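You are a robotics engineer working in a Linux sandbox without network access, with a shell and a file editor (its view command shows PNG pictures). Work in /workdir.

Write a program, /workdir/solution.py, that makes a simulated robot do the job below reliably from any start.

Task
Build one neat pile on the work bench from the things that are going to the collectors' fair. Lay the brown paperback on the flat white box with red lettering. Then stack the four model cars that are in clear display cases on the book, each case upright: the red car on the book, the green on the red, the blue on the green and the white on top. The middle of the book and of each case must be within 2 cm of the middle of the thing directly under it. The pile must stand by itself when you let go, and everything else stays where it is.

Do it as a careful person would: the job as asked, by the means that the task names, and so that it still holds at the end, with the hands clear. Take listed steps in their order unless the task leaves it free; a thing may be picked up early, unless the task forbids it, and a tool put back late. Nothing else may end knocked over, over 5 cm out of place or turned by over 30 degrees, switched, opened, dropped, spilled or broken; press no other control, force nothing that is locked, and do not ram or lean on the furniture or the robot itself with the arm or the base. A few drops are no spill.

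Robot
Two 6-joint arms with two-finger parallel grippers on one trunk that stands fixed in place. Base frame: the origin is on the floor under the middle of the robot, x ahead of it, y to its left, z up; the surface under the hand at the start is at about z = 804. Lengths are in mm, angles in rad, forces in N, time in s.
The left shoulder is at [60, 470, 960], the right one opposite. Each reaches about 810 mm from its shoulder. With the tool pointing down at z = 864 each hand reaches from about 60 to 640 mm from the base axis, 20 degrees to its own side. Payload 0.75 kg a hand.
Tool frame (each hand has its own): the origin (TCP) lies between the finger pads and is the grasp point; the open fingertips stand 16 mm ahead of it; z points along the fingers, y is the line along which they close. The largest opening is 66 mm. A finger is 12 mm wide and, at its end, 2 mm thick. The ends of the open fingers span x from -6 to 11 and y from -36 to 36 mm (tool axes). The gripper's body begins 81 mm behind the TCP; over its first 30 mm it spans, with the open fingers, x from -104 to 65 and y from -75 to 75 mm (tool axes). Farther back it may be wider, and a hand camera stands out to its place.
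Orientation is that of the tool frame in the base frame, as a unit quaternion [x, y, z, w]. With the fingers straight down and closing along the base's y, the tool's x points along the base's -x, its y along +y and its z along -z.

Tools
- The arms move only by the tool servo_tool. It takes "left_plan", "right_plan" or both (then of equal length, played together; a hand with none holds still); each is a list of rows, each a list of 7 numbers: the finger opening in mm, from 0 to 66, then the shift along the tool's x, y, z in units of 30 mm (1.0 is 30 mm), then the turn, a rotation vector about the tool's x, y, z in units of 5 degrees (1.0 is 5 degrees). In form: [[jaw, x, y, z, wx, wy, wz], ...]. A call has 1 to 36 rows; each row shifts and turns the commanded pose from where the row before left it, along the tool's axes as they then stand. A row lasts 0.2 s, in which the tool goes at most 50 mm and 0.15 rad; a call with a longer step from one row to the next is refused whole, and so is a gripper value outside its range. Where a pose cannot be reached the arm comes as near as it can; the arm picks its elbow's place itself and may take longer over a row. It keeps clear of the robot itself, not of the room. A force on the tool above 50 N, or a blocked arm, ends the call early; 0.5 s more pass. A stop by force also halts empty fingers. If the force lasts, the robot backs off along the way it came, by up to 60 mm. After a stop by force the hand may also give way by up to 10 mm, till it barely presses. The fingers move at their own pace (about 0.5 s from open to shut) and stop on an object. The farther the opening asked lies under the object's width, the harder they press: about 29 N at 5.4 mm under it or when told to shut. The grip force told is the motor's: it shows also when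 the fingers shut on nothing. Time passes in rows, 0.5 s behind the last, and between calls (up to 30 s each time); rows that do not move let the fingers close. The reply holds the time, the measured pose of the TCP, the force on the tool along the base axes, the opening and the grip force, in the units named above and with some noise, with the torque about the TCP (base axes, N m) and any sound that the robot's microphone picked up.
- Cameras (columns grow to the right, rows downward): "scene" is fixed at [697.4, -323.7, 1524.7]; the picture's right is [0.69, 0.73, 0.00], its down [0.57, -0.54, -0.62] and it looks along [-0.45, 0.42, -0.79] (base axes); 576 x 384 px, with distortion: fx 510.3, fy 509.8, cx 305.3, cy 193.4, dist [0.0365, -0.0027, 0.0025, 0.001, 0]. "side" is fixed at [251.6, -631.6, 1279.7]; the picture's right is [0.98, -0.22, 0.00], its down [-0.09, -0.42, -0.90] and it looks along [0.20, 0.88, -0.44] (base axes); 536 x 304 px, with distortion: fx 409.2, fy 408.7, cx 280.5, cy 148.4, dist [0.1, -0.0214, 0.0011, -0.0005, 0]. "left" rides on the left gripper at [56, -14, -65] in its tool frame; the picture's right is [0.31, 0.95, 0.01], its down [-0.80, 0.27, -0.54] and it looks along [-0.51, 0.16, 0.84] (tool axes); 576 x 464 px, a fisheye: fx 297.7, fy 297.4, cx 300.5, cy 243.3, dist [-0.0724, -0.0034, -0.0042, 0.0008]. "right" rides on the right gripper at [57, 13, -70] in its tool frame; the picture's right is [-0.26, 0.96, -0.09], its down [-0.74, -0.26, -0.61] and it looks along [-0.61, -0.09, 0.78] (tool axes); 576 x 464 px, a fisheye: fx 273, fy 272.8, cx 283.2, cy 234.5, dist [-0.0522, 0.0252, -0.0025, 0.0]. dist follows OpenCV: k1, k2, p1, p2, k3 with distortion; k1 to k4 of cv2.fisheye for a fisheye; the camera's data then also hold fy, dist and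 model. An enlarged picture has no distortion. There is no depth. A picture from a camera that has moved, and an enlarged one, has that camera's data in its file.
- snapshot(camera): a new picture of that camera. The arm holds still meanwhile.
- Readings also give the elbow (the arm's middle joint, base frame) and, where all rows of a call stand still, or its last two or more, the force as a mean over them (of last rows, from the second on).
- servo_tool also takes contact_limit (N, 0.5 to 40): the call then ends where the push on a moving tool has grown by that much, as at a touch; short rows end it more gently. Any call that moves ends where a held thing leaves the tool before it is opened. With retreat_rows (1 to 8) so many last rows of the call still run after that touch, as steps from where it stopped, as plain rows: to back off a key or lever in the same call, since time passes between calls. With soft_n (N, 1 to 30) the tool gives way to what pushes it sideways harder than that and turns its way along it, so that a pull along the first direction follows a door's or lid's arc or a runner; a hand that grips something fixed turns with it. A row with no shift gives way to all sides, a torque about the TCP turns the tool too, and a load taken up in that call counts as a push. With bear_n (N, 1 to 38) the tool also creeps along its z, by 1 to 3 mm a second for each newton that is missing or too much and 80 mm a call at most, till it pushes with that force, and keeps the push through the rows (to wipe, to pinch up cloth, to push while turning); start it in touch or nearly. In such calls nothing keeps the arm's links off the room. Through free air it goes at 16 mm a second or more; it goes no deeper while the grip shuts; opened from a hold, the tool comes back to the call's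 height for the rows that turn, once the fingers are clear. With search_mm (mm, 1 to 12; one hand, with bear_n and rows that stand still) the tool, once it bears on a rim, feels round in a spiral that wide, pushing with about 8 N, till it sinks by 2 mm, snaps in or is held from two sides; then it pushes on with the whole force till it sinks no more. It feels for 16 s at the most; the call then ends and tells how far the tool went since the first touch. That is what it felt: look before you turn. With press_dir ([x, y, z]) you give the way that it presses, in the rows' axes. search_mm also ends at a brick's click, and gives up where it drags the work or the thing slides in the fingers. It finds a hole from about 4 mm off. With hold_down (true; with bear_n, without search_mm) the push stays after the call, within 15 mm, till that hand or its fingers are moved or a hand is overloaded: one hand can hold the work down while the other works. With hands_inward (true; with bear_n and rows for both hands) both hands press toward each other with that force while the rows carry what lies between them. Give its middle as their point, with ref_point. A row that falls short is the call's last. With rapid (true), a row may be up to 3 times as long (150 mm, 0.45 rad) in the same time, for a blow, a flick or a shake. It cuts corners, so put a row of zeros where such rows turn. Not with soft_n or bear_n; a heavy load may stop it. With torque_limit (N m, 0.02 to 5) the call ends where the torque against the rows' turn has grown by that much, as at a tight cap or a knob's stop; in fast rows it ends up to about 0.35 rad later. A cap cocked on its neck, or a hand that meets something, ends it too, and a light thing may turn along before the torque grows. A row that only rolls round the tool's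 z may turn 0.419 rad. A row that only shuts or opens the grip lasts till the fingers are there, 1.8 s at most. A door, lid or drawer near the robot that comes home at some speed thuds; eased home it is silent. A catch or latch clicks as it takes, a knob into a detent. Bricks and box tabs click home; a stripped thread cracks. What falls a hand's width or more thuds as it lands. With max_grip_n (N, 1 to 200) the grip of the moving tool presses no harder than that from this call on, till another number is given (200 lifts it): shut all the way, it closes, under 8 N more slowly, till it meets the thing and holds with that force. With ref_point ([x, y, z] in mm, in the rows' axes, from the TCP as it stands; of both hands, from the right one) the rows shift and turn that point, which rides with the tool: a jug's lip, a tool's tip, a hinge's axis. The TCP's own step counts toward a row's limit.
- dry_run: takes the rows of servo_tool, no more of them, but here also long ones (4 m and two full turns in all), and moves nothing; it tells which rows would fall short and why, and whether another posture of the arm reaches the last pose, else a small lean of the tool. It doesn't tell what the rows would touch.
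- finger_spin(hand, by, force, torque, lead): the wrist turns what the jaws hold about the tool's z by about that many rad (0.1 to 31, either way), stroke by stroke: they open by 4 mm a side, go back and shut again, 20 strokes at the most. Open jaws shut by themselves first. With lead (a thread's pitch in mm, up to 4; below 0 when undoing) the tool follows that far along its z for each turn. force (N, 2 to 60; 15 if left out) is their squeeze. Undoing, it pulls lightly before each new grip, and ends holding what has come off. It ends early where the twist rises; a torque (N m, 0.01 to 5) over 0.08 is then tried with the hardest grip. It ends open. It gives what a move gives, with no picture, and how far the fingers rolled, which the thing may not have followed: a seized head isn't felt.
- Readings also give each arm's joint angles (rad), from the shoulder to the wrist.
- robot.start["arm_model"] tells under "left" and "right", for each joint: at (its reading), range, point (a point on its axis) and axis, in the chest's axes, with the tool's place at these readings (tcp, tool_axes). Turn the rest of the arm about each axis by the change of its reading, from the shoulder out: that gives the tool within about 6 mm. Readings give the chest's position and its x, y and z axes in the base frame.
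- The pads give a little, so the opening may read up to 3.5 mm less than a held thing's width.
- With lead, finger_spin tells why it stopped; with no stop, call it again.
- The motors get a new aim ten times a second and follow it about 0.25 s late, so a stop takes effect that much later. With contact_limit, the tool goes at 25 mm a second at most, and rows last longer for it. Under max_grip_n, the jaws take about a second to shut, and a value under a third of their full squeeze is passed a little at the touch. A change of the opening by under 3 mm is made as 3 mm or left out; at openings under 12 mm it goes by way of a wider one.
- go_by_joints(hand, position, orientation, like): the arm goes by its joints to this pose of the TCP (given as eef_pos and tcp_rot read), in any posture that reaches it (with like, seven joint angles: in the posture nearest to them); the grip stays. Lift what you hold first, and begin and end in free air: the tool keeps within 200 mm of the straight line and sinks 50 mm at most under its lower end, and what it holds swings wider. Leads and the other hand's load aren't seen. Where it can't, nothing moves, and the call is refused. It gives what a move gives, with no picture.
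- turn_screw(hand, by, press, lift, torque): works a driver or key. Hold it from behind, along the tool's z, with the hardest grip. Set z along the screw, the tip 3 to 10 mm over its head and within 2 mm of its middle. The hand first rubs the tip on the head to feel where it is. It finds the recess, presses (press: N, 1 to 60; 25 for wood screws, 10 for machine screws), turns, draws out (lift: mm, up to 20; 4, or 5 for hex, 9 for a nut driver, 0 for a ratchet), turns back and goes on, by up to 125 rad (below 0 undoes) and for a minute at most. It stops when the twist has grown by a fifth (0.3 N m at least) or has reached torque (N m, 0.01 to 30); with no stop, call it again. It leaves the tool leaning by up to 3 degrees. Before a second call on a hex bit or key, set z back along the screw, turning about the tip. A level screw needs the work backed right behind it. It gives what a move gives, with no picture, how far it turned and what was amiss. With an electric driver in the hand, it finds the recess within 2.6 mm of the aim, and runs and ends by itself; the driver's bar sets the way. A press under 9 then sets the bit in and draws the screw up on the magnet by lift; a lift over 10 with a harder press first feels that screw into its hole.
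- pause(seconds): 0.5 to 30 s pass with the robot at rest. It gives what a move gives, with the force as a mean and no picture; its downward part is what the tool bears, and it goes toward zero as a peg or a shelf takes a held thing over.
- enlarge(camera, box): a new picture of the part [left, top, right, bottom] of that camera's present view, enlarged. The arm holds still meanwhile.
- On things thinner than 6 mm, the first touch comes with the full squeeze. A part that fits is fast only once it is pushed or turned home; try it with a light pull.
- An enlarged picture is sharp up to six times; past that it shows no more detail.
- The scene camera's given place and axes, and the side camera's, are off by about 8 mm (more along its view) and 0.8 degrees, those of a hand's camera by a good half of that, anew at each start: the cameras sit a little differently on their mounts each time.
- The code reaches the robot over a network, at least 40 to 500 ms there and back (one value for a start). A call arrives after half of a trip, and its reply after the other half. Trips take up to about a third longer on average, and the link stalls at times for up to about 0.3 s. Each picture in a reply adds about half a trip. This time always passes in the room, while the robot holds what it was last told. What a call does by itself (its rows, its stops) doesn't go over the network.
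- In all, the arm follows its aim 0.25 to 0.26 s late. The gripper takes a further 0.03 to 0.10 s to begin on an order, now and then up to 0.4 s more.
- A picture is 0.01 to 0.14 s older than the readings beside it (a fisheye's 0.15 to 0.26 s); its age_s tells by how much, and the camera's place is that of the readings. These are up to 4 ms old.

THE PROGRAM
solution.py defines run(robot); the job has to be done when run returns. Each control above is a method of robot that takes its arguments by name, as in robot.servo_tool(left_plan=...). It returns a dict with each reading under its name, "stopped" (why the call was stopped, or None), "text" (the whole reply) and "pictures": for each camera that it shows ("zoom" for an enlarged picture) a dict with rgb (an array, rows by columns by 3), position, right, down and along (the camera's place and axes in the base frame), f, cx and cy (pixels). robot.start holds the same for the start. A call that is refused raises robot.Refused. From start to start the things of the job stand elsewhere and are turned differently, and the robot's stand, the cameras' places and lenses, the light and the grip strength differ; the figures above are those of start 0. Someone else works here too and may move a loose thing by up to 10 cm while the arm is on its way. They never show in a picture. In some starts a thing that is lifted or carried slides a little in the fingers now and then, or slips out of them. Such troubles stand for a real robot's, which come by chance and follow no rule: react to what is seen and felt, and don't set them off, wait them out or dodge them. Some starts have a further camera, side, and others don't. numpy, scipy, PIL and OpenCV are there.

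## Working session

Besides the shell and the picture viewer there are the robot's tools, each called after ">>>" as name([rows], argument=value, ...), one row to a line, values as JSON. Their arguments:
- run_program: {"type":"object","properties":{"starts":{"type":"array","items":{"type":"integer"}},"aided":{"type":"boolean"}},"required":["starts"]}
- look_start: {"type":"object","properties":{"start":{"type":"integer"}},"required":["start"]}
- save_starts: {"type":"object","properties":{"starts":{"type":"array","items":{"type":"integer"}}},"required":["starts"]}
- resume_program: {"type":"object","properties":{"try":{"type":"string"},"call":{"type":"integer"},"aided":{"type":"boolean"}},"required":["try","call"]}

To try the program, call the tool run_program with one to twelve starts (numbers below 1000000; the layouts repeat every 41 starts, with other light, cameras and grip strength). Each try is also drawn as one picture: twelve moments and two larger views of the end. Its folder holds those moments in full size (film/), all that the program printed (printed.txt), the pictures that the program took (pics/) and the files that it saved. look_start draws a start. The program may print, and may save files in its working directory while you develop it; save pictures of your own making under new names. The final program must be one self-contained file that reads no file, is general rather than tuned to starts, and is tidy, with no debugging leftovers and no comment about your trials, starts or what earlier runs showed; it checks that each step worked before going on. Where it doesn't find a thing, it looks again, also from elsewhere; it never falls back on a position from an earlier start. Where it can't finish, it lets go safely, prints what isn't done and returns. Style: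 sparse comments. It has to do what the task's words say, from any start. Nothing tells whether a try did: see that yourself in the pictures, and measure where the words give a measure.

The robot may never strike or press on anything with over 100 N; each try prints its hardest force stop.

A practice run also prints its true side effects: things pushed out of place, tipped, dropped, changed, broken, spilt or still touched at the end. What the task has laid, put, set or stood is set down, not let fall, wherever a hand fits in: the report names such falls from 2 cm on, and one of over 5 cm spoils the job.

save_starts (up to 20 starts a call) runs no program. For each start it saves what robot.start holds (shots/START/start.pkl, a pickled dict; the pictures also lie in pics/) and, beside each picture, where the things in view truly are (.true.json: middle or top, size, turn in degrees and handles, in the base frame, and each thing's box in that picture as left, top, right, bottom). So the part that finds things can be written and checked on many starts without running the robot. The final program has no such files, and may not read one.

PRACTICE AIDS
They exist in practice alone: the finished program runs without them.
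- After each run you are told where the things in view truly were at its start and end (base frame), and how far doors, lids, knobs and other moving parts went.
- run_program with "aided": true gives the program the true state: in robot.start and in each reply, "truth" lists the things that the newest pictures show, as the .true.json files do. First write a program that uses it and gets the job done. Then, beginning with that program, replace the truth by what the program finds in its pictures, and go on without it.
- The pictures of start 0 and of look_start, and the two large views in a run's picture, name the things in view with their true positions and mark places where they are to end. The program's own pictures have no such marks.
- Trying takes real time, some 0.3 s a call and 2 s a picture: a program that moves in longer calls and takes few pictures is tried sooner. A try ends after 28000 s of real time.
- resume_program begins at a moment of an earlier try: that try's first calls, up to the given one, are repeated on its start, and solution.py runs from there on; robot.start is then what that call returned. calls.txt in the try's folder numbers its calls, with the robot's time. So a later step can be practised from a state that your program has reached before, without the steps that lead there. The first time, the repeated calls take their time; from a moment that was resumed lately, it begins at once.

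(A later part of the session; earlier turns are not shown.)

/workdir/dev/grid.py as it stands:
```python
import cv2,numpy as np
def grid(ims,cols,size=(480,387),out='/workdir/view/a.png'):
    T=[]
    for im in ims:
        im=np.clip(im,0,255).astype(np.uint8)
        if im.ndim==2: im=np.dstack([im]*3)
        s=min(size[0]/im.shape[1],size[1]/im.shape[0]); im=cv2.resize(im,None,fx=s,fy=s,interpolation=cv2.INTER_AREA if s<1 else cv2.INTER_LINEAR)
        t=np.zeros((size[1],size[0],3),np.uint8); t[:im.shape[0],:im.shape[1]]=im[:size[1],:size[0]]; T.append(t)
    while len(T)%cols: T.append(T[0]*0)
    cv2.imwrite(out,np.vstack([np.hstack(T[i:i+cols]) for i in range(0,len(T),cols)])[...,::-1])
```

```bash
cd /workdir && cat src/g_plan.py
```

```text
# ---------------------------------------------------------------- planning

LEANS = (0, 15, 28, 39, 49, 58)

# A way in runs through hover, ready, inside, shut and lifted; a way down through above, down, released, out and away.
Way = collections.namedtuple("Way", "cost poses jaw thing")
Plan = collections.namedtuple("Plan", "cost arm grip posture way_in way_down partner", defaults=[None])


def backed(pose, distance):
    return shifted(pose, -distance * pose[:3, 2])


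def tightness(gap):
    return np.inf if gap < 0 else max(0.0, 1 - gap / 10) ** 2 * 6


def grips_of(thing, depths=(22, 28, 35, 43)):
    """(cost, the shut hand's pose in the thing's axes): a case by its long sides, the book by its covers."""
    grips = []
    if thing.cased:
        for lean, heading, roll, along, depth in itertools.product(LEANS, (0, np.pi), (0, np.pi), (0, -14, 14, -28, 28), (31, 20)):
            if lean or not roll:
                rot = tool_rot(heading, lean * DEG, roll)
                grips.append(((lean / 35) ** 2 + (along / 12) ** 2 + 5 * (depth < 25),
                              frame(rot, (along, 0, thing.half[2] - depth) - rot @ (TIP - 4 * UP))))
        return grips
    for heading, aside, depth, roll in itertools.product(np.arange(0, 360, 15) * DEG, range(-36, 37, 12), depths, (-1, 1)):
        way, foot = rz(heading)[:, 0], rz(heading)[:, 1] * aside
        entry = np.min((thing.half + np.sign(way) * foot)[:2] / np.maximum(np.abs(way[:2]), 1e-6))
        tips, rot = foot + (depth - entry) * way, tool_rot(heading, np.pi / 2, roll * np.pi / 2)
        inside, twist = np.min((thing.half - np.abs(tips))[:2]), np.cross(tips, thing.pose[2, :3])[2]
        if inside > 0.7 * depths[0] and depth > entry * depths[0] / 91:
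            cost = (aside / 18) ** 2 + (max(0, 1.6 * depths[0] - inside) / 6) ** 2 + (twist / 12) ** 2
            grips.append((cost, frame(rot, tips - rot @ TIP)))
    return grips


def opened(book, grip, tilt, gap):
    """The open hand, tilted down, with its lower finger just under the book where the grip holds it;
    and the same hand drawn out from under the book."""
    way, upper = unit(grip[:3, 2] * [1, 1, 0]), np.sign(grip[2, 1])
    rot = tool_rot(np.arctan2(way[1], way[0]), np.pi / 2 - tilt, upper * np.pi / 2)
    pose = frame(rot, apply(grip, TIP) - 20 * (1 - np.cos(tilt)) * way - rot @ (TIP - [0, upper * OPEN / 2, 0]))
    finger = apply(pose, np.linspace(*finger_sections(OPEN, -upper)[:2, :2], 29).reshape(-1, 3))
    under = finger[np.all(np.abs(finger[:, :2]) < book.half[:2] + 2, 1) | (np.arange(len(finger)) < 2)]
    pose = shifted(pose, -(under[:, 2].max() + book.half[2] + gap) * UP)
    return book.pose @ pose, book.pose @ shifted(pose, (np.ptp(under @ way) + 18) * (np.tan(tilt / 3) * UP - way))


def nearly_placed(world, thing):
    return thing.name == "book" and offset_on(thing, world.things["box"]) < 42


def lifted(world, thing, pose):
    height = max(30, world.bench.level + CLUTTER_HEIGHT + 15 - thing.bottom)
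    return shifted(pose, (5 if nearly_placed(world, thing) else height) * UP)


def ways_to_case(world, arms, case, grip, budget):
    """Ways down onto the case; a hand that tilts sideways reaches farther, and the case tilts with it as it shuts."""
    ways = []
    for tilt in (0, 7, -7, 13, -13):
        extra = 3 * (tilt != 0) + (tilt / 7) ** 2
        grasp = turned_about(case.pose @ grip, apply(case.pose, 8 * UP), tilt * DEG * case.pose[:3, 0])
        ready = shifted(grasp, (case.top + 16 + abs(tilt) / 2 - apply(grasp, TIP)[2]) * UP)
        if extra > budget or not any(arm.postures(grasp) and arm.postures(ready) for arm in arms):
            continue
        costs = {}
        for jaw in (OPEN, 61.0, 57.0)[:1 if tilt else 3]:
            points = hand_points(jaw)
            firm, loose = world.gap(grasp, points, CARS), world.gap(grasp, points, [case.name])
            if firm > 0 and loose > -9:
                ends = world.gap(grasp, points[points[:, 2] > 15], [case.name])
                costs[jaw] = tightness(2 * firm) + tightness(ends + 2.5) * 2 + max(0, -loose) + (OPEN - jaw) / 4
            if loose > 6:
                break
        for jaw in sorted(costs, key=costs.get)[:1]:
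            ways.append(Way(costs[jaw] + extra, [backed(ready, 50), ready, grasp, grasp, lifted(world, case, grasp)], jaw, case))
    return ways


def ways_in(world, arms, thing, grip, budget):
    if thing.cased:
        return ways_to_case(world, arms, thing, grip, budget)
    grasp, ways = thing.pose @ grip, []
    for tilt in (6, 12, 18, 25, 32, 39):
        inside, ready = opened(thing, grip, tilt * DEG, 5)
        if any(arm.postures(inside) and arm.postures(ready) for arm in arms):
            hover = shifted(ready, 90 * UP - 20 * unit(ready[:3, 2] * [1, 1, 0]))
            gap = world.gap([inside, between(inside, ready, 0.5), ready, between(ready, hover, 0.4)], hand_points(OPEN), ["book"])
            shut = pivoted(thing, grip, min(0.6 * tilt + 4, 22) * DEG, thing)
            gap = min(gap, world.gap(shut, hand_points(22.0), ["book"]))
            cost = tightness(gap + 2) + (tilt / 20) ** 2 + world.doubt(apply(grasp, TIP)) / 5
            ways.append(Way(cost, [hover, ready, inside, shut, lifted(world, thing, shut)], OPEN, thing))
            if gap > 8:
                break
    return ways


def far_side(thing, tool):
    """The outward normal of the thing's side that the tool points to."""
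    return max((s * thing.pose[:3, i] for i in (0, 1) for s in (1, -1)), key=lambda v: v @ tool[:3, 2])


def pivoted(book, grip, angle, support):
    """The hand that holds its side of the book raised, while the far side rests on the support's edge."""
    outward, normal = far_side(support, book.pose @ grip), book.pose[:3, 2]
    reach = min(((thing.corners - book.centre) @ outward).max() for thing in (support, book))
    return turned_about(book.pose @ grip, book.centre + reach * outward - book.half[2] * normal, angle * np.cross(normal, outward))


def ways_down(world, arms, thing, grip, support):
    """Ways to set the thing down where its pose says. The book's far side lands first, and its held side overhangs."""
    if thing.cased:
        down = thing.pose @ grip
        out = backed(down, min(75, (thing.top + 12 - apply(down, TIP)[2]) / max(0.1, -down[2, 2])))
        if not any(arm.postures(down) and arm.postures(shifted(down, 28 * UP)) for arm in arms):
            return []
        cost = tightness(2 * world.gap([down, out], hand_points(OPEN), [thing.name]))
        return [Way(cost + extra, [shifted(down, height * UP), down, down, out, shifted(backed(out, 30), 10 * UP)], OPEN, thing)
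                for extra, height in ((0, 46), (1.5, 28))]
    ways, beneath = [], ["book", support.name]
    tips = apply(thing.pose @ grip, TIP + np.outer((-6, 6), (1, 0, 0))) * [1, 1, 0]
    for offset in range(0, 31, 2):
        book = thing.at(shifted(thing.pose, -offset * far_side(support, thing.pose @ grip)))
        if support.distance(tips + book.centre - thing.centre + support.centre[2] * UP).min() > 4.5:
            break
    else:
        return []
    options = []
    for slope in (12, 14.5, 17, 20):
        down = pivoted(book, grip, slope * DEG, support)
        if any(arm.postures(down) for arm in arms) and not (options and options[-1][0] > 4):
            options.append((world.gap(down, hand_points(22.0), beneath), slope, down))
    if not options:
        return []
    room, slope, down = max(options)
    footprint = apply(book.pose, lattice(book.half * [1, 1, 0], 12) + 4 * UP)
    room = min(room, world.clearance(footprint, beneath).min() - 3)
    cost = ((slope - 12) / 4) ** 2 + (offset / 12) ** 2 + 3 * (offset > 17) + world.doubt(footprint) / 8
    for tilt in (19, 25, 31, 37) if room > 0 else ():
        released, out = opened(book, grip, tilt * DEG, 5.5)
        away = shifted(out, 90 * UP - 20 * unit(out[:3, 2] * [1, 1, 0]))
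        gap = world.gap([between(down, released, 0.8), released, out, between(out, away, 0.4)], hand_points(OPEN), beneath)
        if world.gap(released, hand_points(OPEN), ["book"]) > 0:
            poses = [shifted(down, 55 * UP), down, released, out, away]
            hand = np.concatenate([apply(pose, hand_points(OPEN)[:, :3]) for pose in poses[1:4]])
            doubt = world.doubt(hand[hand[:, 2] < world.bench.level + CLUTTER_HEIGHT])
            ways.append(Way(cost + tightness(min(gap, room)) + (tilt / 25) ** 2 + doubt / 3, poses, OPEN, book))
        if gap > 8:
            break
    return sorted(ways, key=lambda way: way.cost)[:3]


def route_down(world, arm, q, grip, way, sag=0):
    """The legs that carry the thing to the start of the way down, if the arm can go on from there."""
    world, start = world.having(without=[way.thing.name]), arm.chain(q)[0]
    if np.linalg.norm(difference(start, way.poses[1]) * [1, 1, 1, 60, 60, 200]) < 50:
        return end_posture(world, arm, q, [start] + way.poses[1:]) is not None and [start]
    if all(end_posture(world, arm, p, way.poses) is None for p in arm.postures(way.poses[0]) if p[4] * q[4] > 0):
        return None
    points = np.r_[hand_points(50.0 if way.thing.cased else 22.0), load_points(way.thing, grip, 8, sag)]
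    return carry_route(world, arm, q, way.poses[0], points)


def all_ways_down(world, arms, thing, grip, goals, support):
    ways = (way._replace(cost=way.cost + extra) for extra, pose in goals for way in ways_down(world, arms, thing.at(pose), grip, support))
    return sorted((way for way in ways if way.cost < np.inf), key=lambda way: way.cost)


def plan_transfer(world, arms, thing, goals, support=None, grips=None):
    """The cheapest plan to take the thing to one of the goals, which are (cost, pose); None if there is none."""
    least, best = min((extra for extra, _ in goals), default=np.inf), None
    for cost, grip in sorted(grips_of(thing) if grips is None else grips, key=lambda g: g[0]):
        cost += 8 * sum(np.linalg.norm(difference(thing.pose @ grip, pose) * [1, 1, 1, 60, 60, 60]) < 25 for pose in world.failed_grasps)
        budget = (best.cost - 1 if best else 1e3) - cost
        entries = [way for way in ways_in(world, arms, thing, grip, budget - least) if way.cost + least < budget] if least < budget else []
        wanted = [goal for goal in goals if any(goal[0] + way.cost < budget for way in entries)]
        pairs = itertools.product(entries, all_ways_down(world, arms, thing, grip, wanted, support))
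        for way_in, way_down in sorted(pairs, key=lambda pair: pair[0].cost + pair[1].cost):
            for slack, arm in itertools.product((0, 0.7), arms):
                total, room = cost + way_in.cost + way_down.cost + 4 * slack, world.having(slack=max(slack, world.slack))
                for posture in arm.postures(way_in.poses[0]) if total < (best.cost if best else np.inf) else ():
                    q = end_posture(room, arm, posture, way_in.poses) if arm.postures(way_down.poses[0]) else None
                    if q is not None and route_down(room, arm, q, grip, way_down):
                        best = Plan(total, arm, grip, posture, way_in, way_down)
    return best


def plan_push(world, arms, book, shift, support=None):
    """The cheapest plan to slide the flat book with both fingertips, square to one of its sides; None if there is none."""
    way, best, beneath = unit(shift), None, ["book"] + ([support.name] if support else [])
    cover = apply(book.pose, lattice(book.half * [1, 1, 0], 12) + 4 * UP)
    room = [world.clearance(cover + step, beneath).min() for step in np.linspace(0 * shift, shift, 16)]
    if min(room) < min(room[0] - 1.5, 3):
        return None
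    for lean, roll, jaw in itertools.product((35, 55, 15, -5, -25), (0, np.pi), (OPEN, 40.0, 20.0)):
        rot = tool_rot(np.arctan2(way[1], way[0]), lean * DEG, roll)
        touch = frame(rot, book.centre - rot @ TIP)
        points = apply(touch, hand_points(jaw)[:, :3])
        touch = shifted(touch, ((book.corners @ way).min() - (points[points[:, 2] < book.top + 2] @ way).max()) * way)
        ready, end, out = (shifted(touch, step) for step in (-12 * way, shift, shift - 12 * way))
        poses = [shifted(ready, 80 * UP), ready, end, out, shifted(out, 80 * UP)]
        cost = tightness(2 * world.gap(through(poses), hand_points(jaw), ["book"])) + ((lean - 35) / 40) ** 2 + (OPEN - jaw) / 15 + roll
        for arm in arms:
            for posture in arm.postures(poses[0]) if cost < (best.cost if best else np.inf) else ():
                if end_posture(world, arm, posture, poses) is not None:
                    best = Plan(cost, arm, None, posture, Way(cost, poses, jaw, book), Way(0, [], jaw, book.at(shifted(book.pose, shift))))
    return best


def plan_clasp_side(world, arm, book, way, path):
    """One hand's part in carrying the book along the path. Its lower pad bears on the book's side in that way
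    (the book's axes); its upper fingertip lies on the cover and keeps the book from rolling."""
    best = None
    for lean, upper in itertools.product((30, 20, 41, 52), (1, -1)):
        rot, jaw = tool_rot(np.arctan2(way[1], way[0]), lean * DEG, upper * np.pi / 2), round(12 / np.sin(lean * DEG))
        touch = frame(rot, -3 * UP - (book.half + 1) * way - rot @ [4, -upper * jaw / 2, TIP[2]])
        ready, out = (pose @ shifted(touch, 8 * UP - 12 * way) for pose in (path[0], path[-1]))
        poses = [shifted(ready, 70 * UP), ready, *(np.array(path[:1] + through(path)) @ touch), out, shifted(out, 70 * UP)]
        if not (arm.postures(ready) and arm.postures(out)) or max(map(arm.span, poses[2:-2])) > arm.reach - 16:
            continue
        cost = ((lean - 30) / 20) ** 2 + tightness(2 * world.gap(through(poses), hand_points(jaw), ["book"]))
        cost += (max(0, max(map(arm.span, poses[2:-2])) - arm.reach + 45) / 12) ** 2
        for slack, posture in itertools.product((0, 0.7), arm.postures(poses[0])):
            total, room = cost + 4 * slack, world.having(slack=max(slack, world.slack))
            if total < (best.cost if best else np.inf) and end_posture(room, arm, posture, poses) is not None:
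                best = Plan(total, arm, touch, posture, Way(0, poses[:3], jaw, book), Way(0, poses[-3:], jaw, book.at(path[-1])))
    return best


def clasp_path(world, book, goal):
    """Up, across and down again, clear of everything; None if the book has no room there."""
    points = load_points(book, np.eye(4), 12)
    for lift in (52, 85):
        path = [book.pose, shifted(book.pose, (lift + max(0, goal[2, 3] - book.centre[2])) * UP), shifted(goal, lift * UP), goal]
        if world.gap(through(path[1:3]), points, ["book"]) > 0:
            return path
    return None


def plan_clasp(world, arms, book, goals, support):
    """The cheapest plan to carry the book between both hands' fingertips; None if there is none."""
    best = None
    for (extra, goal), axis, sign in itertools.product(sorted(goals, key=lambda goal: goal[0]), (0, 1), (1, -1)):
        way, footprint = sign * np.eye(3)[axis], apply(goal, lattice(book.half * [1, 1, 0], 12) + 4 * UP)
        cost = extra + 25 * (not book.level) + tightness(world.clearance(footprint, ["book", support.name]).min() - 3)
        if max(sign * book.pose[1, axis], sign * goal[1, axis]) > -0.3 or cost >= (best.cost if best else np.inf):
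            continue
        path = clasp_path(world, book, goal)
        left = path and plan_clasp_side(world, arms[0], book, way, path)
        right = left and plan_clasp_side(world, arms[1], book, -way, path)
        if right and cost + left.cost + right.cost < (best.cost if best else np.inf):
            best = left._replace(cost=cost + left.cost + right.cost, partner=right)
    return best


# ---------------------------------------------------------------- what to do next

def resting_on(thing, support, yaw):
    return frame(rz(yaw), (*support.centre[:2], support.centre[2] + support.half[2] + thing.half[2]))


def offset_on(thing, support):
    """How far the thing's middle is from the support's; infinite unless it lies flat on it."""
    miss = thing.centre - resting_on(thing, support, 0)[:3, 3]
    return np.hypot(*miss[:2]) if thing.level and abs(miss[2]) < 8 else np.inf


def pile_count(things):
    """How many things of the pile, from the box up, are in their places."""
    for count, name in enumerate(PILE):
        if name not in things or (count and offset_on(things[name], things[PILE[count - 1]]) > 16.5):
            return count
    return len(PILE)


def reach_table(arms, poses, spare=12):
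    """For each pose of a case: at which of the leans each arm's wrist gets to it, from one end or the other."""
    poses, leans, table = np.reshape(poses, (-1, 4, 4)), np.outer((1, -1), LEANS).ravel() * DEG, []
    for arm in arms:
        wrists = (arm.links[2] + 12) * np.c_[np.sin(leans), 0 * leans, np.cos(leans)] + 25 * UP
        span = np.linalg.norm(wrists @ poses[:, :3, :3].transpose(0, 2, 1) + poses[:, None, :3, 3] - arm.shoulder, axis=2)
        table.append(((span > 230) & (span < arm.reach - spare)).reshape(len(poses), 2, -1).any(1))
    return np.concatenate(table, 1)


def pile_goals(world, arms, thing, support):
    """Poses on the support, the neatest cheapest. The lowest case sets the way that all of them face."""
    goals = []
    for turn in range(0, 360, 30):
        pose = resting_on(thing, support, yaw_of(support.pose) + turn * DEG)
        cost = (25 if support.cased else 5) * (turn % 180 > 0) + 9 * (turn % 90 > 0)
        for level, name in enumerate(CARS[1:] if thing.name == CARS[0] else (), 1):
            there = reach_table(arms, shifted(pose, 2 * level * thing.half[2] * UP))
            here = reach_table(arms, world.things[name].pose) if name in world.things else there
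            cost += 30 * (not there.any()) + 2 * (not (here & there).any())
        goals.append((cost, pose))
    least = min(cost for cost, _ in goals)
    return [(cost - least, pose) for cost, pose in goals]


def bench_goals(world, arms, case, keep_clear=None, onward=None):
    """Free places on the bench for the case; with onward, only those from which it can go on to that pose."""
    level = world.bench.level
    poses = np.array([frame(rz(yaw * DEG), (x, y, level + case.half[2]))
                      for x, y, yaw in itertools.product(range(270, 560, 28), range(-364, 365, 28), range(0, 180, 45))])
    points = lattice(case.half * [1, 1, 0], 26) @ poses[:, :3, :3].transpose(0, 2, 1) + poses[:, None, :3, 3] + 6 * UP
    free = (world.clearance(points, [case.name]).min(1) > 28) & (world.bench.inset(points).min(1) > 15)
    if "box" in world.things:
        free &= np.linalg.norm((points - world.things["box"].centre)[..., :2], axis=2).min(1) > 135
    if keep_clear is not None:
        free &= cKDTree(keep_clear).query(points)[0].min(1) > 45
    table = reach_table(arms, poses)
    free &= (table & reach_table(arms, case.pose, -25)).any(1) | (not case.level)
    if onward is not None:
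        free &= (table & reach_table(arms, onward)).any(1)
    poses, goals = poses[free], []
    cost = np.linalg.norm(poses[:, :3, 3] - case.centre, axis=1) / 150 - table[free].mean(1) * 4
    for i in np.argsort(cost):
        if len(goals) < 16 and all(np.abs(poses[i] - pose)[:2] @ [40, 40, 0, 1] @ [1, 1] > 70 for _, pose in goals):
            goals += [(cost[i] - cost.min(), poses[i] @ frame(rz(turn))) for turn in (0, np.pi)]
    return goals


def swept(plans):
    """Points of the hand and of the things where the plans bring them."""
    points = []
    for plan in plans + [plan.partner for plan in plans if plan.partner]:
        start, end = plan.way_in.thing, plan.way_down.thing
        points += [apply(pose, hand_points(OPEN)[::2, :3]) for pose in plan.way_in.poses + plan.way_down.poses]
        points += [end.at(pose).surface for pose in (through([start.pose, end.pose]) if plan.grip is None else [end.pose])]
    return np.concatenate(points)


def plans_for_book(world, arms, book, box):
    """The steps that bring the book onto the box; one that lies on the bench may have to be slid into the open first."""
    goals = pile_goals(world, arms, book, box)
    on_bench = book.level and book.bottom < world.bench.level + 8
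    plan = (not on_bench and plan_transfer(world, arms, book, goals, box)) or plan_clasp(world, arms, book, goals, box)
    shifts = [length * book.pose[:3, axis] * [1, 1, 0] for length in (25, -25, 60, -60, 110, -110, 170, -170) for axis in (0, 1)]
    for shift in shifts if on_bench and not plan else ():
        moved = book.at(shifted(book.pose, shift))
        first = world.bench.inset(moved.centre) > 30 and plan_push(world, arms, book, shift)
        second = first and plan_clasp(world.having(moved), arms, moved, goals, box)
        if second:
            return [first, second]
    return [plan] if plan else []


def plans_to_pile(world, arms, thing, support):
    """The steps that bring the thing onto the support, with everything else left where it is."""
    if not thing.cased:
        return plans_for_book(world, arms, thing, support)
    goals = pile_goals(world, arms, thing, support)
    direct = plan_transfer(world, arms, thing, goals, support)
    if not direct or direct.way_down.cost > 12:
        spots = bench_goals(world, arms, thing, onward=min(goals, key=lambda goal: goal[0])[1])
        for _ in range(3):
            first = plan_transfer(world, arms, thing, spots)
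            if not first:
                break
            moved = first.way_down.thing
            second = plan_transfer(world.having(moved), arms, moved, goals, support)
            if second and (not direct or second.cost + 6 < direct.cost):
                return [first, second]
            spots = [spot for spot in spots if np.linalg.norm(spot[1][:3, 3] - moved.centre) > 1]
    return [direct] if direct else []


def plan_centring(world, arms, book, box):
    """Brings the book to the middle of the box: held by its very edge if possible, since a push may drag the box along."""
    goal = resting_on(book, box, yaw_of(book.pose))
    grips = [(cost, grip) for cost, grip in grips_of(book, (12, 16, 22))
             if box.distance(apply(goal @ grip, TIP) * [1, 1, 0] + box.centre[2] * UP) > -3]
    miss = (box.centre - book.centre) @ book.pose[:3, :2]
    plan = plan_transfer(world, arms, book, [(0, goal)], box, grips)
    for i in np.argsort(-np.abs(miss)):
        plan = plan or (abs(miss[i]) > 6.5 and plan_push(world, arms, book, miss[i] * book.pose[:3, i] * [1, 1, 0], box))
    return plan


def hemmed_in(world, arms, book):
    """A case that could hardly be taken any more with the book there and the pile grown on it, or None."""
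    world, below = world.having(book), book
    for case in [world.things[name] for name in CARS if name in world.things]:
        if book.distance(case.centre) < 130 or not reach_table(arms, case.pose).reshape(2, -1)[:, :3].any():
            plan = plan_transfer(world, arms, case, bench_goals(world, arms, case))
            if not plan or plan.cost - plan.way_down.cost > 8:
                return case
        below = case.at(resting_on(case, below, yaw_of(book.pose)))
        world = world.having(below)
    return None


def next_plan(world, arms, may_centre):
    things, count = world.things, pile_count(world.things)
    book, box = things["book"], things["box"]
    strays = [things[name] for name in PILE[max(count + 1, 2):] if name in things and things[name].bottom > world.bench.level + 10]
    if strays:
        case = max(strays, key=lambda thing: thing.top)
        return plan_transfer(world, arms, case, bench_goals(world, arms, case))
    if count < 3 and may_centre and nearly_placed(world, book) and offset_on(book, box) > 11:
        plan = plan_centring(world, arms, book, box)
        if plan:
            return plan
    thing, support = things[PILE[count]], things[PILE[count - 1]]
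    plans = plans_to_pile(world, arms, thing, support)
    cost = max(plan.cost for plan in plans) if plans else np.inf
    loose = [name for name in PILE[count + 1:] if name in things and book.distance(things[name].surface).min() > 4]
    if cost > 12:
        easier = plans_to_pile(world.having(without=loose), arms, thing, support)
        if easier:
            points = swept(easier)
            blockers = sorted((things[name].distance(points).min(), name) for name in loose)
            blockers = [things[name] for room, name in blockers if room < 12]
            for case in blockers if max(plan.cost for plan in easier) + 3 * len(blockers) < cost else ():
                plan = plan_transfer(world, arms, case, bench_goals(world, arms, case, points))
                if plan and plan.cost < cost - 4:
                    return plan
    case = hemmed_in(world, arms, plans[-1].way_down.thing) if plans and thing is book else None
    if case and case.name in loose:
        return plan_transfer(world, arms, case, bench_goals(world, arms, case, swept(plans))) or plans[0]
    return plans[0] if plans else None
```

```bash
cd /workdir && cat src/h_eyes.py src/f_world.py; cat dev/lg.sh; cat dev/dbg.py
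```

```text
# ---------------------------------------------------------------- looking

# Left hand's places for a survey (x, y, z, lean, roll); the right hand's are their mirror images.
PARK = (250, 470, 1100, 0, 0)
SURVEY = ((370, 370, 1040, -10, 0), (490, 390, 1010, 15, 70), (590, 240, 1000, 30, 140), (440, 50, 1000, 35, -130),
          (340, 90, 1030, 10, -50), (300, 240, 1010, 0, -30))


def posture_at(arm, x, y, z, lean, roll):
    mirror = np.sign(arm.shoulder[1])
    spot = np.array([x, mirror * y, z])
    out = spot - arm.shoulder
    return next(iter(arm.postures(frame(tool_rot(np.arctan2(out[1], out[0]), lean * DEG, mirror * roll * DEG), spot))), None)


class Eyes:
    """Takes pictures and keeps the cameras, the arms and the bench's grain in one frame."""

    def __init__(self, robot, arms):
        self.robot, self.arms = robot, arms
        self.scene = View(robot.start["pictures"]["scene"], "scene")
        self.level, self.map = 802.0, None
        self.mount_covs = []
        for arm in arms:
            view = View(robot.start["pictures"][arm.hand], arm.hand)
            view.given = view.pose = inverse(arm.reading) @ view.given
            arm.mount, cov = fit_mount(view, arm.width)
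            self.mount_covs.append(cov)

    def zoom(self, box):
        view = View(self.robot.enlarge(camera="scene", box=[int(round(v)) for v in box])["pictures"]["zoom"], "scene")
        view.pose = self.scene.pose
        for arm in self.arms:
            points = arm.chain(arm.joints)[2]
            for a, b in ((points[0], points[2]), (points[2], points[3])):
                view.blank(np.r_[a + 45 * BALL, b + 45 * BALL], 2)
            for low, high in HAND_BLOCKS:
                view.blank(apply(arm.pose, np.where(CORNERS > 0, high, low) + 6 * CORNERS), 2)
            for s in (1, -1):
                view.blank(apply(arm.pose, finger_sections(arm.width, s).reshape(-1, 3)), 5)
        view.learn_wood(self.level)
        return view

    def scene_tiles(self):
        """Enlarged pictures that together cover the part of the bench within reach."""
        pixels = self.scene.project(bench_grid(self.level, 20)[2:-2, 3:-3].reshape(-1, 3))
        pixels = pixels[self.scene.sees(pixels)]
        size = np.array(self.scene.clear.shape[::-1])
        low, high = np.maximum(pixels.min(0) - 12, 0), np.minimum(pixels.max(0) + 12, size)
        counts = np.ceil((high - low) / size * 2.3).astype(int)
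        tile = (high - low) / counts
        boxes = [np.r_[np.maximum(low + tile * ij - 6, 0), np.minimum(low + tile * np.add(ij, 1) + 6, size)]
                 for ij in np.ndindex(*counts)]
        return [self.zoom(box) for box in boxes if np.all((pixels > box[:2]) & (pixels < box[2:]), 1).sum() > 12]

    def close_up(self, *things):
        """The scene camera's enlarged picture of the things as a list, empty if they are out of its view."""
        pixels = self.scene.project(np.concatenate([thing.corners for thing in things]))
        size = np.array(self.scene.clear.shape[::-1])
        middle, half = (pixels.max(0) + pixels.min(0)) / 2, np.maximum(np.ptp(pixels, axis=0) / 2 + 18, size / 8)
        low, high = np.maximum(middle - half, 0), np.minimum(middle + half, size)
        return [self.zoom(np.r_[low, high])] if np.all(high - low > 45) else []

    def hand_view(self, arm):
        arm.take(self.robot.pause(seconds=0.5))
        view = View(self.robot.snapshot(camera=arm.hand)["pictures"][arm.hand], arm.hand)
        view.pose = arm.pose @ arm.mount
        for s in (1, -1):
            sections = finger_sections(arm.width, s, 5.3)
            view.blank(apply(arm.pose, np.linspace(sections[:2], sections[1:3], 8).reshape(-1, 3)), 4)
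        view.learn_wood(self.level)
        return view

    def look(self, arm, landmark=None, others=()):
        """A picture from the hand. The arm's pose is corrected by the grain in it or, short of that, by the landmark."""
        view = self.hand_view(arm)
        ties = self.map.locate(view, (2.5, 0.6 * DEG))
        if landmark and (ties is None or len(ties[0]) < 30):
            seen, share = track(landmark, [view], spread_of(6, 4, 0.5, 0.7), others)
            dbg("landmark", share, difference(seen.pose, landmark.pose)[:3])  # dbg
            if share > 0.6:
                view.pose = landmark.pose @ inverse(seen.pose) @ view.pose
        for _ in range(2):
            arm.offset += arm.joint_step(arm.joints, difference(arm.pose, view.pose @ inverse(arm.mount)), 15)
        return view

    def first_survey(self):
        """Goes round the survey's places, calibrates everything and maps the grain."""
        for arm in self.arms:
            arm.swing(posture_at(arm, *PARK))
        tiles = self.scene_tiles()
        self.draw_map(tiles)
        views, sights = [], []
        for arm in self.arms:
            for place in SURVEY:
                arm.swing(posture_at(arm, *place))
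                view = self.hand_view(arm)
                views.append((arm, arm.read, view))
                ties = self.map.locate(view, (12, 3 * DEG))
                if ties is not None:
                    sights.append((arm, arm.read, ties, unit((ties[1] - self.scene.eye) @ self.scene.pose[:3, :3])))
            arm.swing(posture_at(arm, *PARK))
        self.scene.pose, self.level = calibrate(self.scene.pose, self.level, self.arms, self.mount_covs, sights)
        for view in tiles:
            view.pose = self.scene.pose
        self.draw_map(tiles)
        for arm, read, view in views:
            view.pose = arm.chain(read + arm.calibrated)[0] @ arm.mount
        for view in [view for _, _, view in views if self.map.locate(view, (1.5, 0.3 * DEG)) is not None]:
            self.map.add(view)
        return tiles + [view for _, _, view in views]

    def draw_map(self, views):
        self.map = GrainMap(self.level)
        for view in views:
            self.map.add(view)


# ---------------------------------------------------------------- room to move

CLUTTER_HEIGHT = 57.0
PLATE_FRONT, PLATE_TOP = 150.0, 836.0
HAND_BLOCKS = (((-23, -75, -108), (21, 75, -81)), ((21, -16, -118), (65, 16, -92)), ((40, -26, -92), (66, 26, -58)),
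               ((-36, -26, -150), (26, 26, -108)), ((-104, -26, -150), (-36, 26, -106)), ((-32, -32, -232), (32, 32, -150)))


@functools.lru_cache(maxsize=None)
def hand_points(jaw):
    """Points on the hand's surface, each with the room that it needs."""
    parts = [skin(np.subtract(high, low) / 2, 16) + np.add(high, low) / 2 for low, high in HAND_BLOCKS]
    for s in (1, -1):
        sections = finger_sections(jaw, s)
        sections = np.concatenate([sections, (sections + np.roll(sections, 1, 1)) / 2], 1)
        parts += [np.linspace(a, b, n, endpoint=False).reshape(-1, 3) for a, b, n in zip(sections, sections[1:], (12, 2, 3))]
    points = np.concatenate(parts)
    return np.c_[points, np.interp(-points[:, 2], (10, 81, 200), (1.5, 6, 10))]


def load_points(thing, grip, room, sag=0):
    """The same for a held thing, which may come to hang lower by sag; grip is the tool's pose in the thing's axes."""
    points = apply(inverse(grip), skin(thing.half + sag / 2 * UP, 16) - sag / 2 * UP)
    return np.c_[points, np.full(len(points), room)]


def above(across, height):
    """Distance from a block, given the distance from its footprint and the height over its top."""
    return np.hypot(np.maximum(across, 0), np.maximum(height, 0)) + np.minimum(np.maximum(across, height), 0)


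class World:
    """The things of the job, and the rest as blocks wherever the bench's bare wood was not seen."""

    def __init__(self, bench, things, views, failed_grasps):
        self.bench, self.things, self.failed_grasps = bench, things, failed_grasps
        self.bare = self.seen = self.lids = 0
        self.slack = 0.0
        self.note(views)

    def note(self, views):
        grid = bench_grid(self.bench.level, 2)
        points, shape = grid.reshape(-1, 3), grid.shape[:2]
        book, under, beside = self.things.get("book"), 0, np.full(len(points), np.inf)
        if book:
            under = ((book.centre - points) @ book.pose[:3, 2] - book.half[2]) / max(book.pose[2, 2], 0.1)
            beside = book.distance(points + under[:, None] * UP)
        for view in views:
            pixels, ray = view.project(points), points - view.eye
            span = np.linalg.norm(ray, axis=1)
            good = view.sees(pixels) & (view.focal[0] / span > 0.5) & (-ray[:, 2] / span > 0.3)
            for thing in self.things.values():
                if not thing.cased or thing.top > self.bench.level + 60:
                    good &= ~thing.hides(view.eye, points)
            light, red, _ = view.sample(pixels, view.tint).T
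            shadow = (beside < 25) & (light < -0.15) & (np.abs(red - 0.22) < 0.22)
            self.bare, self.seen = self.bare + (good & (shadow | (view.sample(pixels, view.wood) > 0))), self.seen + good

        def stray_black(view):
            image = blackness(view)
            for known in self.things.values():
                cv2.fillConvexPoly(image, cv2.convexHull(np.round(view.project(known.corners)).astype(np.int32)), 0)
            return image

        lids = ndimage.binary_opening(blend(views, grid + 44 * UP, stray_black)[..., 0] > 0.3, np.ones((7, 7))).ravel()
        self.lids = self.lids | (lids & (len(views) > 8))
        for thing in self.things.values():
            self.bare[thing.distance(points + 6 * UP) < 5] += 100
        taken = (self.lids > 0) | (self.bare < np.maximum(np.clip(self.seen // 2, 1, 2), 0.36 * self.seen))
        height = np.where(taken & (self.bench.inset(points) > 6 + 70 * self.lids), CLUTTER_HEIGHT, 0)
        hidden = (beside < 4) & (self.seen == 0)
        height = np.where(beside < 4, np.minimum(height, under * ((under > 8) & ~hidden)), height)
        blocked = ndimage.binary_opening(height.reshape(shape) > 0, np.ones((4, 4)))
        patches = ndimage.label(ndimage.binary_dilation(blocked, iterations=3))[0] * blocked
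        blocked &= (np.bincount(patches.ravel()) > 65)[patches]
        outside, nearest = ndimage.distance_transform_edt(~blocked, 2, return_indices=True)
        self.across = np.where(blocked, 1 - ndimage.distance_transform_edt(blocked, 2), outside - 1)
        self.height = height.reshape(shape)[tuple(nearest)] + self.bench.level
        self.hidden = ndimage.distance_transform_edt(hidden.reshape(shape), 2)

    def having(self, *things, without=(), slack=None):
        """A variant of this world; with slack 1 the margins that a plan keeps in reserve are given up."""
        other = copy.copy(self)
        other.slack = self.slack if slack is None else slack
        other.things = {t.name: t for t in (*self.things.values(), *things) if t.name not in without}
        return other

    def cells(self, points):
        cells = np.clip((points[..., :2] - BENCH_CORNER) / 2 + 0.5, 0, np.subtract(self.across.shape, 1)).astype(int)
        return cells[..., 0], cells[..., 1]

    def doubt(self, points):
        """How deep the points reach into the part under the book that no picture showed."""
        return self.hidden[self.cells(points)].max()

    def clearance(self, points, without=()):
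        z, cells = points[..., 2], self.cells(points)
        room = [above(self.across[cells], z - self.height[cells]), above(-self.bench.inset(points) - 8, z - self.bench.level),
                above(points[..., 0] - PLATE_FRONT, z - PLATE_TOP)]
        return np.min(room + [thing.distance(points) for name, thing in self.things.items() if name not in without], 0)

    def gap(self, poses, points, without=()):
        """The least room to spare for the tool's points over the poses."""
        poses = np.reshape(poses, (-1, 4, 4))
        placed = points[:, :3] @ poses[:, :3, :3].transpose(0, 2, 1) + poses[:, None, :3, 3]
        return (self.clearance(placed, without) - points[:, 3]).min() + 3 * self.slack


def arm_gap(world, arm, q):
    """The hand's room to spare from its own arm and the robot's post, and the forearm's from the things."""
    pose, _, (shoulder, _, elbow, wrist, _, _) = arm.chain(q)
    points = apply(pose, hand_points(OPEN)[:, :3][hand_points(OPEN)[:, 2] > -151][::3])
    room = [world.clearance(np.linspace(wrist, elbow, 10)).min() - 52]
    for a, b, radius in ((elbow, wrist + 40 * unit(elbow - wrist), 30), (shoulder, elbow, 60),
                         (shoulder - 130 * UP, shoulder, 110), (800 * UP, 1600 * UP, 80)):
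        share = np.clip((points - a) @ (b - a) / np.sum((b - a) ** 2), 0, 1)
        room.append(np.linalg.norm(points - a - share[:, None] * (b - a), axis=1).min() - radius)
    return min(room) + 8 * world.slack


def end_posture(world, arm, q, poses):
    """The posture after going straight through the poses, or None if that comes too near to the arm's limits."""
    path, spare = arm.trace(q, poses[:1] + through(poses)), 1 - world.slack
    if path is None or np.abs(path)[:, 4].min() < 0.08 + 0.12 * spare:
        return None
    if np.any((path < arm.limits[0] + 0.1 * spare) | (path > arm.limits[1] - 0.1 * spare)):
        return None
    if max(map(arm.span, poses)) > arm.reach - 9 * spare:
        return None
    return path[-1] if all(arm_gap(world, arm, q) > 0 for q in path[::2] + path[-1:]) else None


def through(poses, step=25):
    """Evenly spaced poses along straight legs, the first left out."""
    out = []
    for a, b in zip(poses, poses[1:]):
        gap = difference(a, b)
        count = int(max(np.linalg.norm(gap[:3]), 200 * np.linalg.norm(gap[3:])) / step) + 1
        out += [nudged(a, gap * t) for t in np.arange(1, count + 1) / count]
    return out


def joint_route(world, arm, start, goal):
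    """Postures by which the empty hand gets to the goal well clear of everything, or None."""
    points = hand_points(OPEN)

    def room(a, b):
        path = np.linspace(a, b, int(np.abs(a - b).max() / 0.08) + 2)
        if min(arm_gap(world, arm, q) for q in path[1:]) < -9:
            return -np.inf
        return world.gap([arm.chain(q)[0] for q in path], points)

    wanted = min(25, room(start, start) - 3, room(goal, goal) - 3)
    if room(start, goal) > wanted:
        return [goal]
    rng = np.random.default_rng(0)
    vias = start + (goal - start) * rng.random((300, 1)) + rng.normal(size=(300, 6)) * [0.25, 0.25, 0.25, 0.5, 0.5, 0.5]
    vias = np.clip(vias - [0, 0.25, 0, 0, 0, 0], *arm.limits)
    for via in sorted(vias, key=lambda q: np.linalg.norm(q - start) + np.linalg.norm(q - goal)):
        if abs(via[4]) > 0.2 and arm.postures(arm.chain(via)[0]) and min(room(start, via), room(via, goal)) > wanted:
            return [via, goal]
    return None


def carry_route(world, arm, q, goal, points):
    """Straight legs from the posture to the goal that keep the load clear, or None."""
    start = arm.chain(q)[0]
    top = max(start[2, 3], goal[2, 3])
    for lift, early, pull in itertools.product((0, 35, 70), (0.35, 0.0), (0, 60)):
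        legs = [start]
        for share in (early, 1 - early):
            via = between(start, goal, share)
            inward = unit(arm.shoulder - via[:3, 3]) * [1, 1, 0]
            legs.append(shifted(via, (top + lift - via[2, 3]) * UP + pull * inward))
        legs.append(goal)
        if end_posture(world, arm, q, legs) is not None and world.gap(through(legs), points) > 0:
            return legs[1:]
    return None


#!/bin/bash
# brief log: plans, retries and unusual sightings
for r in "$@"; do echo "== $r"; python - "$r" <<'P'
import sys,re
for l in open('/workdir/runs/'+sys.argv[1].replace('_','_start')+'/log.txt'):
    w=l.split(); N=lambda s:[abs(float(x)) for x in re.findall(r'-?\d+\.\d*',s)]
    if w[2].startswith('see#'):
        if float(w[5])>0.6 and max(N(l[l.index('moved'):l.index(' at ')]))<4.5: continue
    elif w[2] in('feel','down'):
        if max(N(l[l.index(w[2]):]))<3.6: continue
    elif w[2] in('grip','lifted'):
        if 21<float(w[3])<24 or 47.5<float(w[3])<51: continue
    elif w[2]=='landmark':
        if float(w[3])>.6 and max(N(l[l.index(w[2]):]))<5: continue
    elif w[2]=='survey' and len([x for x in w[3:] if x.isalpha()])==6: continue
    elif w[2]=='survey': l=' '.join(w[:3]+[x for x in w[3:] if x.isalpha()])
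    if w[2]=='PLAN' and w[3]!='book' and float(w[5][1:].split('(')[0])<4: continue
    print(re.sub(r'\[ +','[',re.sub(' +',' ',l.strip()))[:170])
P
done

# ---- dev only
import time as _time
np.set_printoptions(precision=1,suppress=True,linewidth=200)
DBG=dict(robot=None,n=0,dir='.',log=None,t0=_time.time())
def dbg(*a):
    r=DBG['robot']
    if r is None: return
    if DBG['log'] is None: DBG['log']=open(DBG['dir']+'/log.txt','w')
    print('[%d %.0fs]'%(r.n,r.t),*[round(float(x),2) if isinstance(x,(float,np.floating)) else x for x in a],file=DBG['log'],flush=True)
def dbg_plan(p,job):
    if DBG['robot'] is not None:
        import pickle; DBG['k']=DBG.get('k',0)+1; arms=[copy.copy(a) for a in job.arms]
        for a in arms: a.robot=None
        if p is None or DBG['k']==1 or p.cost>12: pickle.dump((job.world,arms),open('%s/w%d.pk'%(DBG['dir'],DBG['k']),'wb'))
    if p is None: return dbg('plan NONE')
    if p.grip is None: return dbg('PUSH',p.arm.hand,p.cost,p.way_down.thing.centre-p.way_in.thing.centre)
    if p.partner: return dbg('CLASP c%.1f'%p.cost,*[x for q in (p,p.partner) for x in (apply(q.grip,TIP).round(),'lean%.0f'%(np.arccos(-q.grip[2,2])/DEG),q.way_in.jaw)],p.way_in.thing.centre,'>',p.way_down.thing.centre,round(yaw_of(p.way_down.thing.pose)/DEG))
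    w=p.way_in.poses[2]; d=p.way_down.poses[2]
    dbg('PLAN %s %s c%.1f(%.1f %.1f) tip%s head %.0f>%.0f pitch %.0f>%.0f jaw%.0f'%(p.way_in.thing.name,p.arm.hand,p.cost,p.way_in.cost,p.way_down.cost,apply(p.grip,TIP).round(),np.arctan2(w[1,2],w[0,2])/DEG,np.arctan2(d[1,2],d[0,2])/DEG,-np.arcsin(np.clip(w[2,2],-1,1))/DEG,-np.arcsin(np.clip(d[2,2],-1,1))/DEG,p.way_in.jaw),p.way_in.thing.centre,'>',p.way_down.thing.centre,round(yaw_of(p.way_down.thing.pose)/DEG))
def dbg_see(job,thing,views,share):
    if DBG['robot'] is None: return
    old=job.things.get(thing.name,thing); d=difference(old.pose,thing.pose); DBG['n']+=1; counts=[]
    for k,v in enumerate(views):
        im=np.ascontiguousarray((v.rgb*(0.7+0.3*v.clear[...,None])).clip(0,255).astype(np.uint8))
        for t,c in ((old,(255,0,255)),(thing,(0,255,0))):
            o=t.outline(v,job.things.values())
            for p in v.project(apply(t.pose,o.points)): cv2.circle(im,tuple(int(round(x)) for x in p),1,c,-1)
        counts.append(len(o.points))
        cv2.putText(im,'%d %s %.2f'%(DBG['n'],thing.name,share),(5,25),0,0.8,(0,255,255),2)
        cv2.imwrite('%s/see%03d_%d.jpg'%(DBG['dir'],DBG['n'],k),im[...,::-1])
    dbg('see#%d'%DBG['n'],thing.name,'share %.2f'%share,counts,'moved',d[:3],d[3:]/DEG,'at',thing.centre)
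World.failed_grasps=[]
```

```bash
cd /workdir && ls runs | tail -8; cat runs/*024_57*/printed.txt | cut -c1-170 | head -90
```

```text
023_start21
023_start22
023_start24
023_start6
024_start1
024_start40
024_start57
024_start98cat: 'runs/*024_57*/printed.txt': No such file or directory
```

```bash
cd /workdir && cut -c1-150 runs/024_start57/log.txt; ls runs/024_start57; cat dev/sees.py; cat dev/calls.py
```

```text
[46 57s] CLASP c5.3 [80.  1.  3.] lean30 24 [-74.   1.   3.] lean20 35 [325.7 150.1 807.2] > [311.5 -53.2 837.4] 138
[50 69s] see#1 book share 0.88 [173, 223] moved [ 0.2  0.3 -0.1] [-0.  -0.  -0.2] at [325.9 150.4 807.2]
[53 74s] see#2 book share 0.79 [163] moved [-0.1  1.   0.2] [-0.   0.  -0.3] at [325.8 151.5 807.3]
[56 76s] see#3 book share 0.67 [161] moved [ 0.2 -0.1  0.8] [-0.  -0.   0.1] at [326.1 151.3 808.1]
[63 83s] see#4 book share 0.76 [168, 182] moved [-0.2 -1.3 -0.5] [0.  0.  0.5] at [325.8 150.  807.6]
[66 88s] see#5 book share 0.82 [159] moved [-0.8  0.8  0.4] [-0.  0. -0.] at [325.1 150.8 808. ]
[69 90s] see#6 book share 0.89 [157] moved [-0.2  0.3  0.2] [0.  0.  0.1] at [324.9 151.1 808.2]
[73 95s] feel [-1.9 -3.  -1.9]
[75 97s] feel [-0.5 -0.2 -1.5]
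[76 99s] clasp -2.01
[77 103s] clasp -3.52
[83 114s] see#7 book share 0.25 [153, 113, 69] moved [ 1.3 -0.7 -2.3] [-0.5 -0.2  1. ] at [313.4 -55.8 886.5]
[83 114s] clasp -3.11
[84 116s] clasp -4.31
[86 129s] clasp 7.51
[88 134s] RETRY the book is not where it should be
[151 211s] survey white [ 399.  -195.5  820.2] blue [ 333.1 -394.8  820.2] red [429.5  74.1 820.3] green [464.6  -2.9 820.6] box [311.3 -53.2 810.9] b
[151 211s] CLASP c5.5 [75.  1.  3.] lean20 35 [-75.   1.   3.] lean20 35 [330.2 153.  807.2] > [311.3 -53.2 836.9] 138
[155 218s] see#8 book share 0.86 [169, 222] moved [ 0.4  0.4 -0. ] [-0.  -0.  -0.2] at [330.6 153.3 807.1]
[158 222s] see#9 book share 0.84 [161] moved [ 0.4  0.9 -0.1] [ 0.   0.  -0.2] at [331.  154.2 807.1]
[161 225s] see#10 book share 0.85 [150] moved [-0.2 -0.6 -0.4] [ 0. -0. -0.] at [330.8 153.6 806.7]
[169 232s] see#11 book share 0.74 [168, 174] moved [-0.4 -0.5  0.3] [-0.  -0.   0.3] at [330.4 153.1 807. ]
[172 237s] see#12 book share 0.64 [158] moved [-1.1 -0.1  0.7] [0.  0.  0.1] at [329.3 153.  807.8]
[175 240s] see#13 book share 0.62 [157] moved [-1.  -0.3  0.2] [-0.  -0.   0.4] at [328.3 152.7 807.9]
[180 246s] feel [-0.3 -1.7 -0.8]
[182 248s] feel [-0.3  0.5 -4.7]
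[183 250s] clasp -1.07
[184 254s] clasp -1.46
[190 265s] see#14 book share 0.21 [115, 109, 59] moved [ 1.5  1.4 -1.6] [ 0.9  0.5 -0.4] at [313.3 -51.2 892.2]
[190 265s] clasp -14.38
[191 268s] RETRY the book is not between the fingers
[254 346s] survey white [ 399.1 -195.3  820.3] blue [ 333.1 -394.8  820.1] red [429.6  74.5 820.2] green [464.4  -2.6 820.1] box [311.4 -53.1 811.1] b
[254 346s] CLASP c6.7 [-80.  -1.   3.] lean30 24 [74. -1.  3.] lean20 35 [312.5 147.6 807. ] > [311.4 -53.1 837.1] -41
[258 352s] see#15 book share 0.88 [174, 226] moved [ 0.1  0.3 -0.2] [ 0.  0. -0.] at [312.6 147.9 806.7]
[261 356s] see#16 book share 0.89 [166] moved [-0.2  0.1 -0.2] [-0.  0.  0.] at [312.5 148.  806.5]
[265 360s] see#17 book share 0.92 [164] moved [-0.2  0.1  0.1] [ 0.  0. -0.] at [312.3 148.1 806.6]
[271 366s] see#18 book share 0.88 [171, 170] moved [ 0.6 -0.9  0.3] [-0. -0. -0.] at [312.9 147.2 806.9]
[274 370s] see#19 book share 0.91 [162] moved [-0.  -0.5 -0.2] [ 0.  -0.   0.1] at [312.9 146.7 806.8]
[277 373s] see#20 book share 0.81 [161] moved [-0.2  0.5 -0.1] [-0.  -0.  -0.1] at [312.6 147.2 806.7]
[280 377s] feel [-1.3 -1.4 -2. ]
[282 379s] feel [-1.3 -0.4 -2.9]
[283 381s] clasp -1.96
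[284 385s] clasp -3.19
[290 395s] see#21 book share 0.63 [147, 117, 59] moved [-0.5  0.3 -1.4] [2.1 1.  0.5] at [312.  -54.2 888.1]
[290 395s] clasp -7.97
[290 395s] clasp -7.97
[291 398s] RETRY the book is not between the fingers
[355 476s] survey white [ 399.1 -195.4  820.3] blue [ 333.2 -394.8  820.2] red [429.6  74.4 820.2] green [464.5  -2.5 820.4] box [310.8 -52.8 810.9] b
calls.txt
film
film.png
log.txt
pics
printed.txt
rec.pkl
see001_0.jpg
see001_1.jpg
see002_0.jpg
see003_0.jpg
see004_0.jpg
see004_1.jpg
see005_0.jpg
see006_0.jpg
see007_0.jpg
see007_1.jpg
see007_2.jpg
see008_0.jpg
see008_1.jpg
see009_0.jpg
see010_0.jpg
see011_0.jpg
see011_1.jpg
see012_0.jpg
see013_0.jpg
see014_0.jpg
see014_1.jpg
see014_2.jpg
see015_0.jpg
see015_1.jpg
see016_0.jpg
see017_0.jpg
see018_0.jpg
see018_1.jpg
see019_0.jpg
see020_0.jpg
see021_0.jpg
see021_1.jpg
see021_2.jpg
solution.py
w1.pk
import sys,glob,cv2; sys.path.insert(0,'/workdir/dev')
from grid import grid
F=[]
for a in sys.argv[1:]:
    if '_' in a: d='/workdir/runs/'+a.replace('_','_start')
    else:
        lo,hi=(a.split('-')*2)[:2]
        for n in range(int(lo),int(hi)+1): F+=sorted(glob.glob(d+'/see%03d_*.jpg'%n))
grid([cv2.imread(f)[...,::-1] for f in F],min(len(F),4 if len(F)>6 else 3),(440,350) if len(F)>6 else (576,464))
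import sys; sys.path.insert(0,'/workdir/dev')
from rec import *
L=records('/workdir/runs/'+sys.argv[1].replace('_','_start'))
for i in range(int(sys.argv[2]),min(int(sys.argv[3])+1,len(L))):
    n,k,r=L[i]; h=k.get('hand') or next((x for x in('left','right') if x+'_plan' in k),None)
    if isinstance(r,str): print(i,n,r); continue
    if h: print(i,n[:5],h[0],len(k.get(h+'_plan',[])),r['t'],r[h+'_eef_pos'],'F',r[h+'_wrist_force'],'w',r[h+'_gripper_width'],r[h+'_finger_force'],r['stopped'] or '',[l for l in r['text'].split('\n') if not l.startswith(('left','right','chest','t:'))] or '')
```

```bash
cd /workdir && python dev/sees.py 024_57 7 14 21
```

```text
(no output)
```

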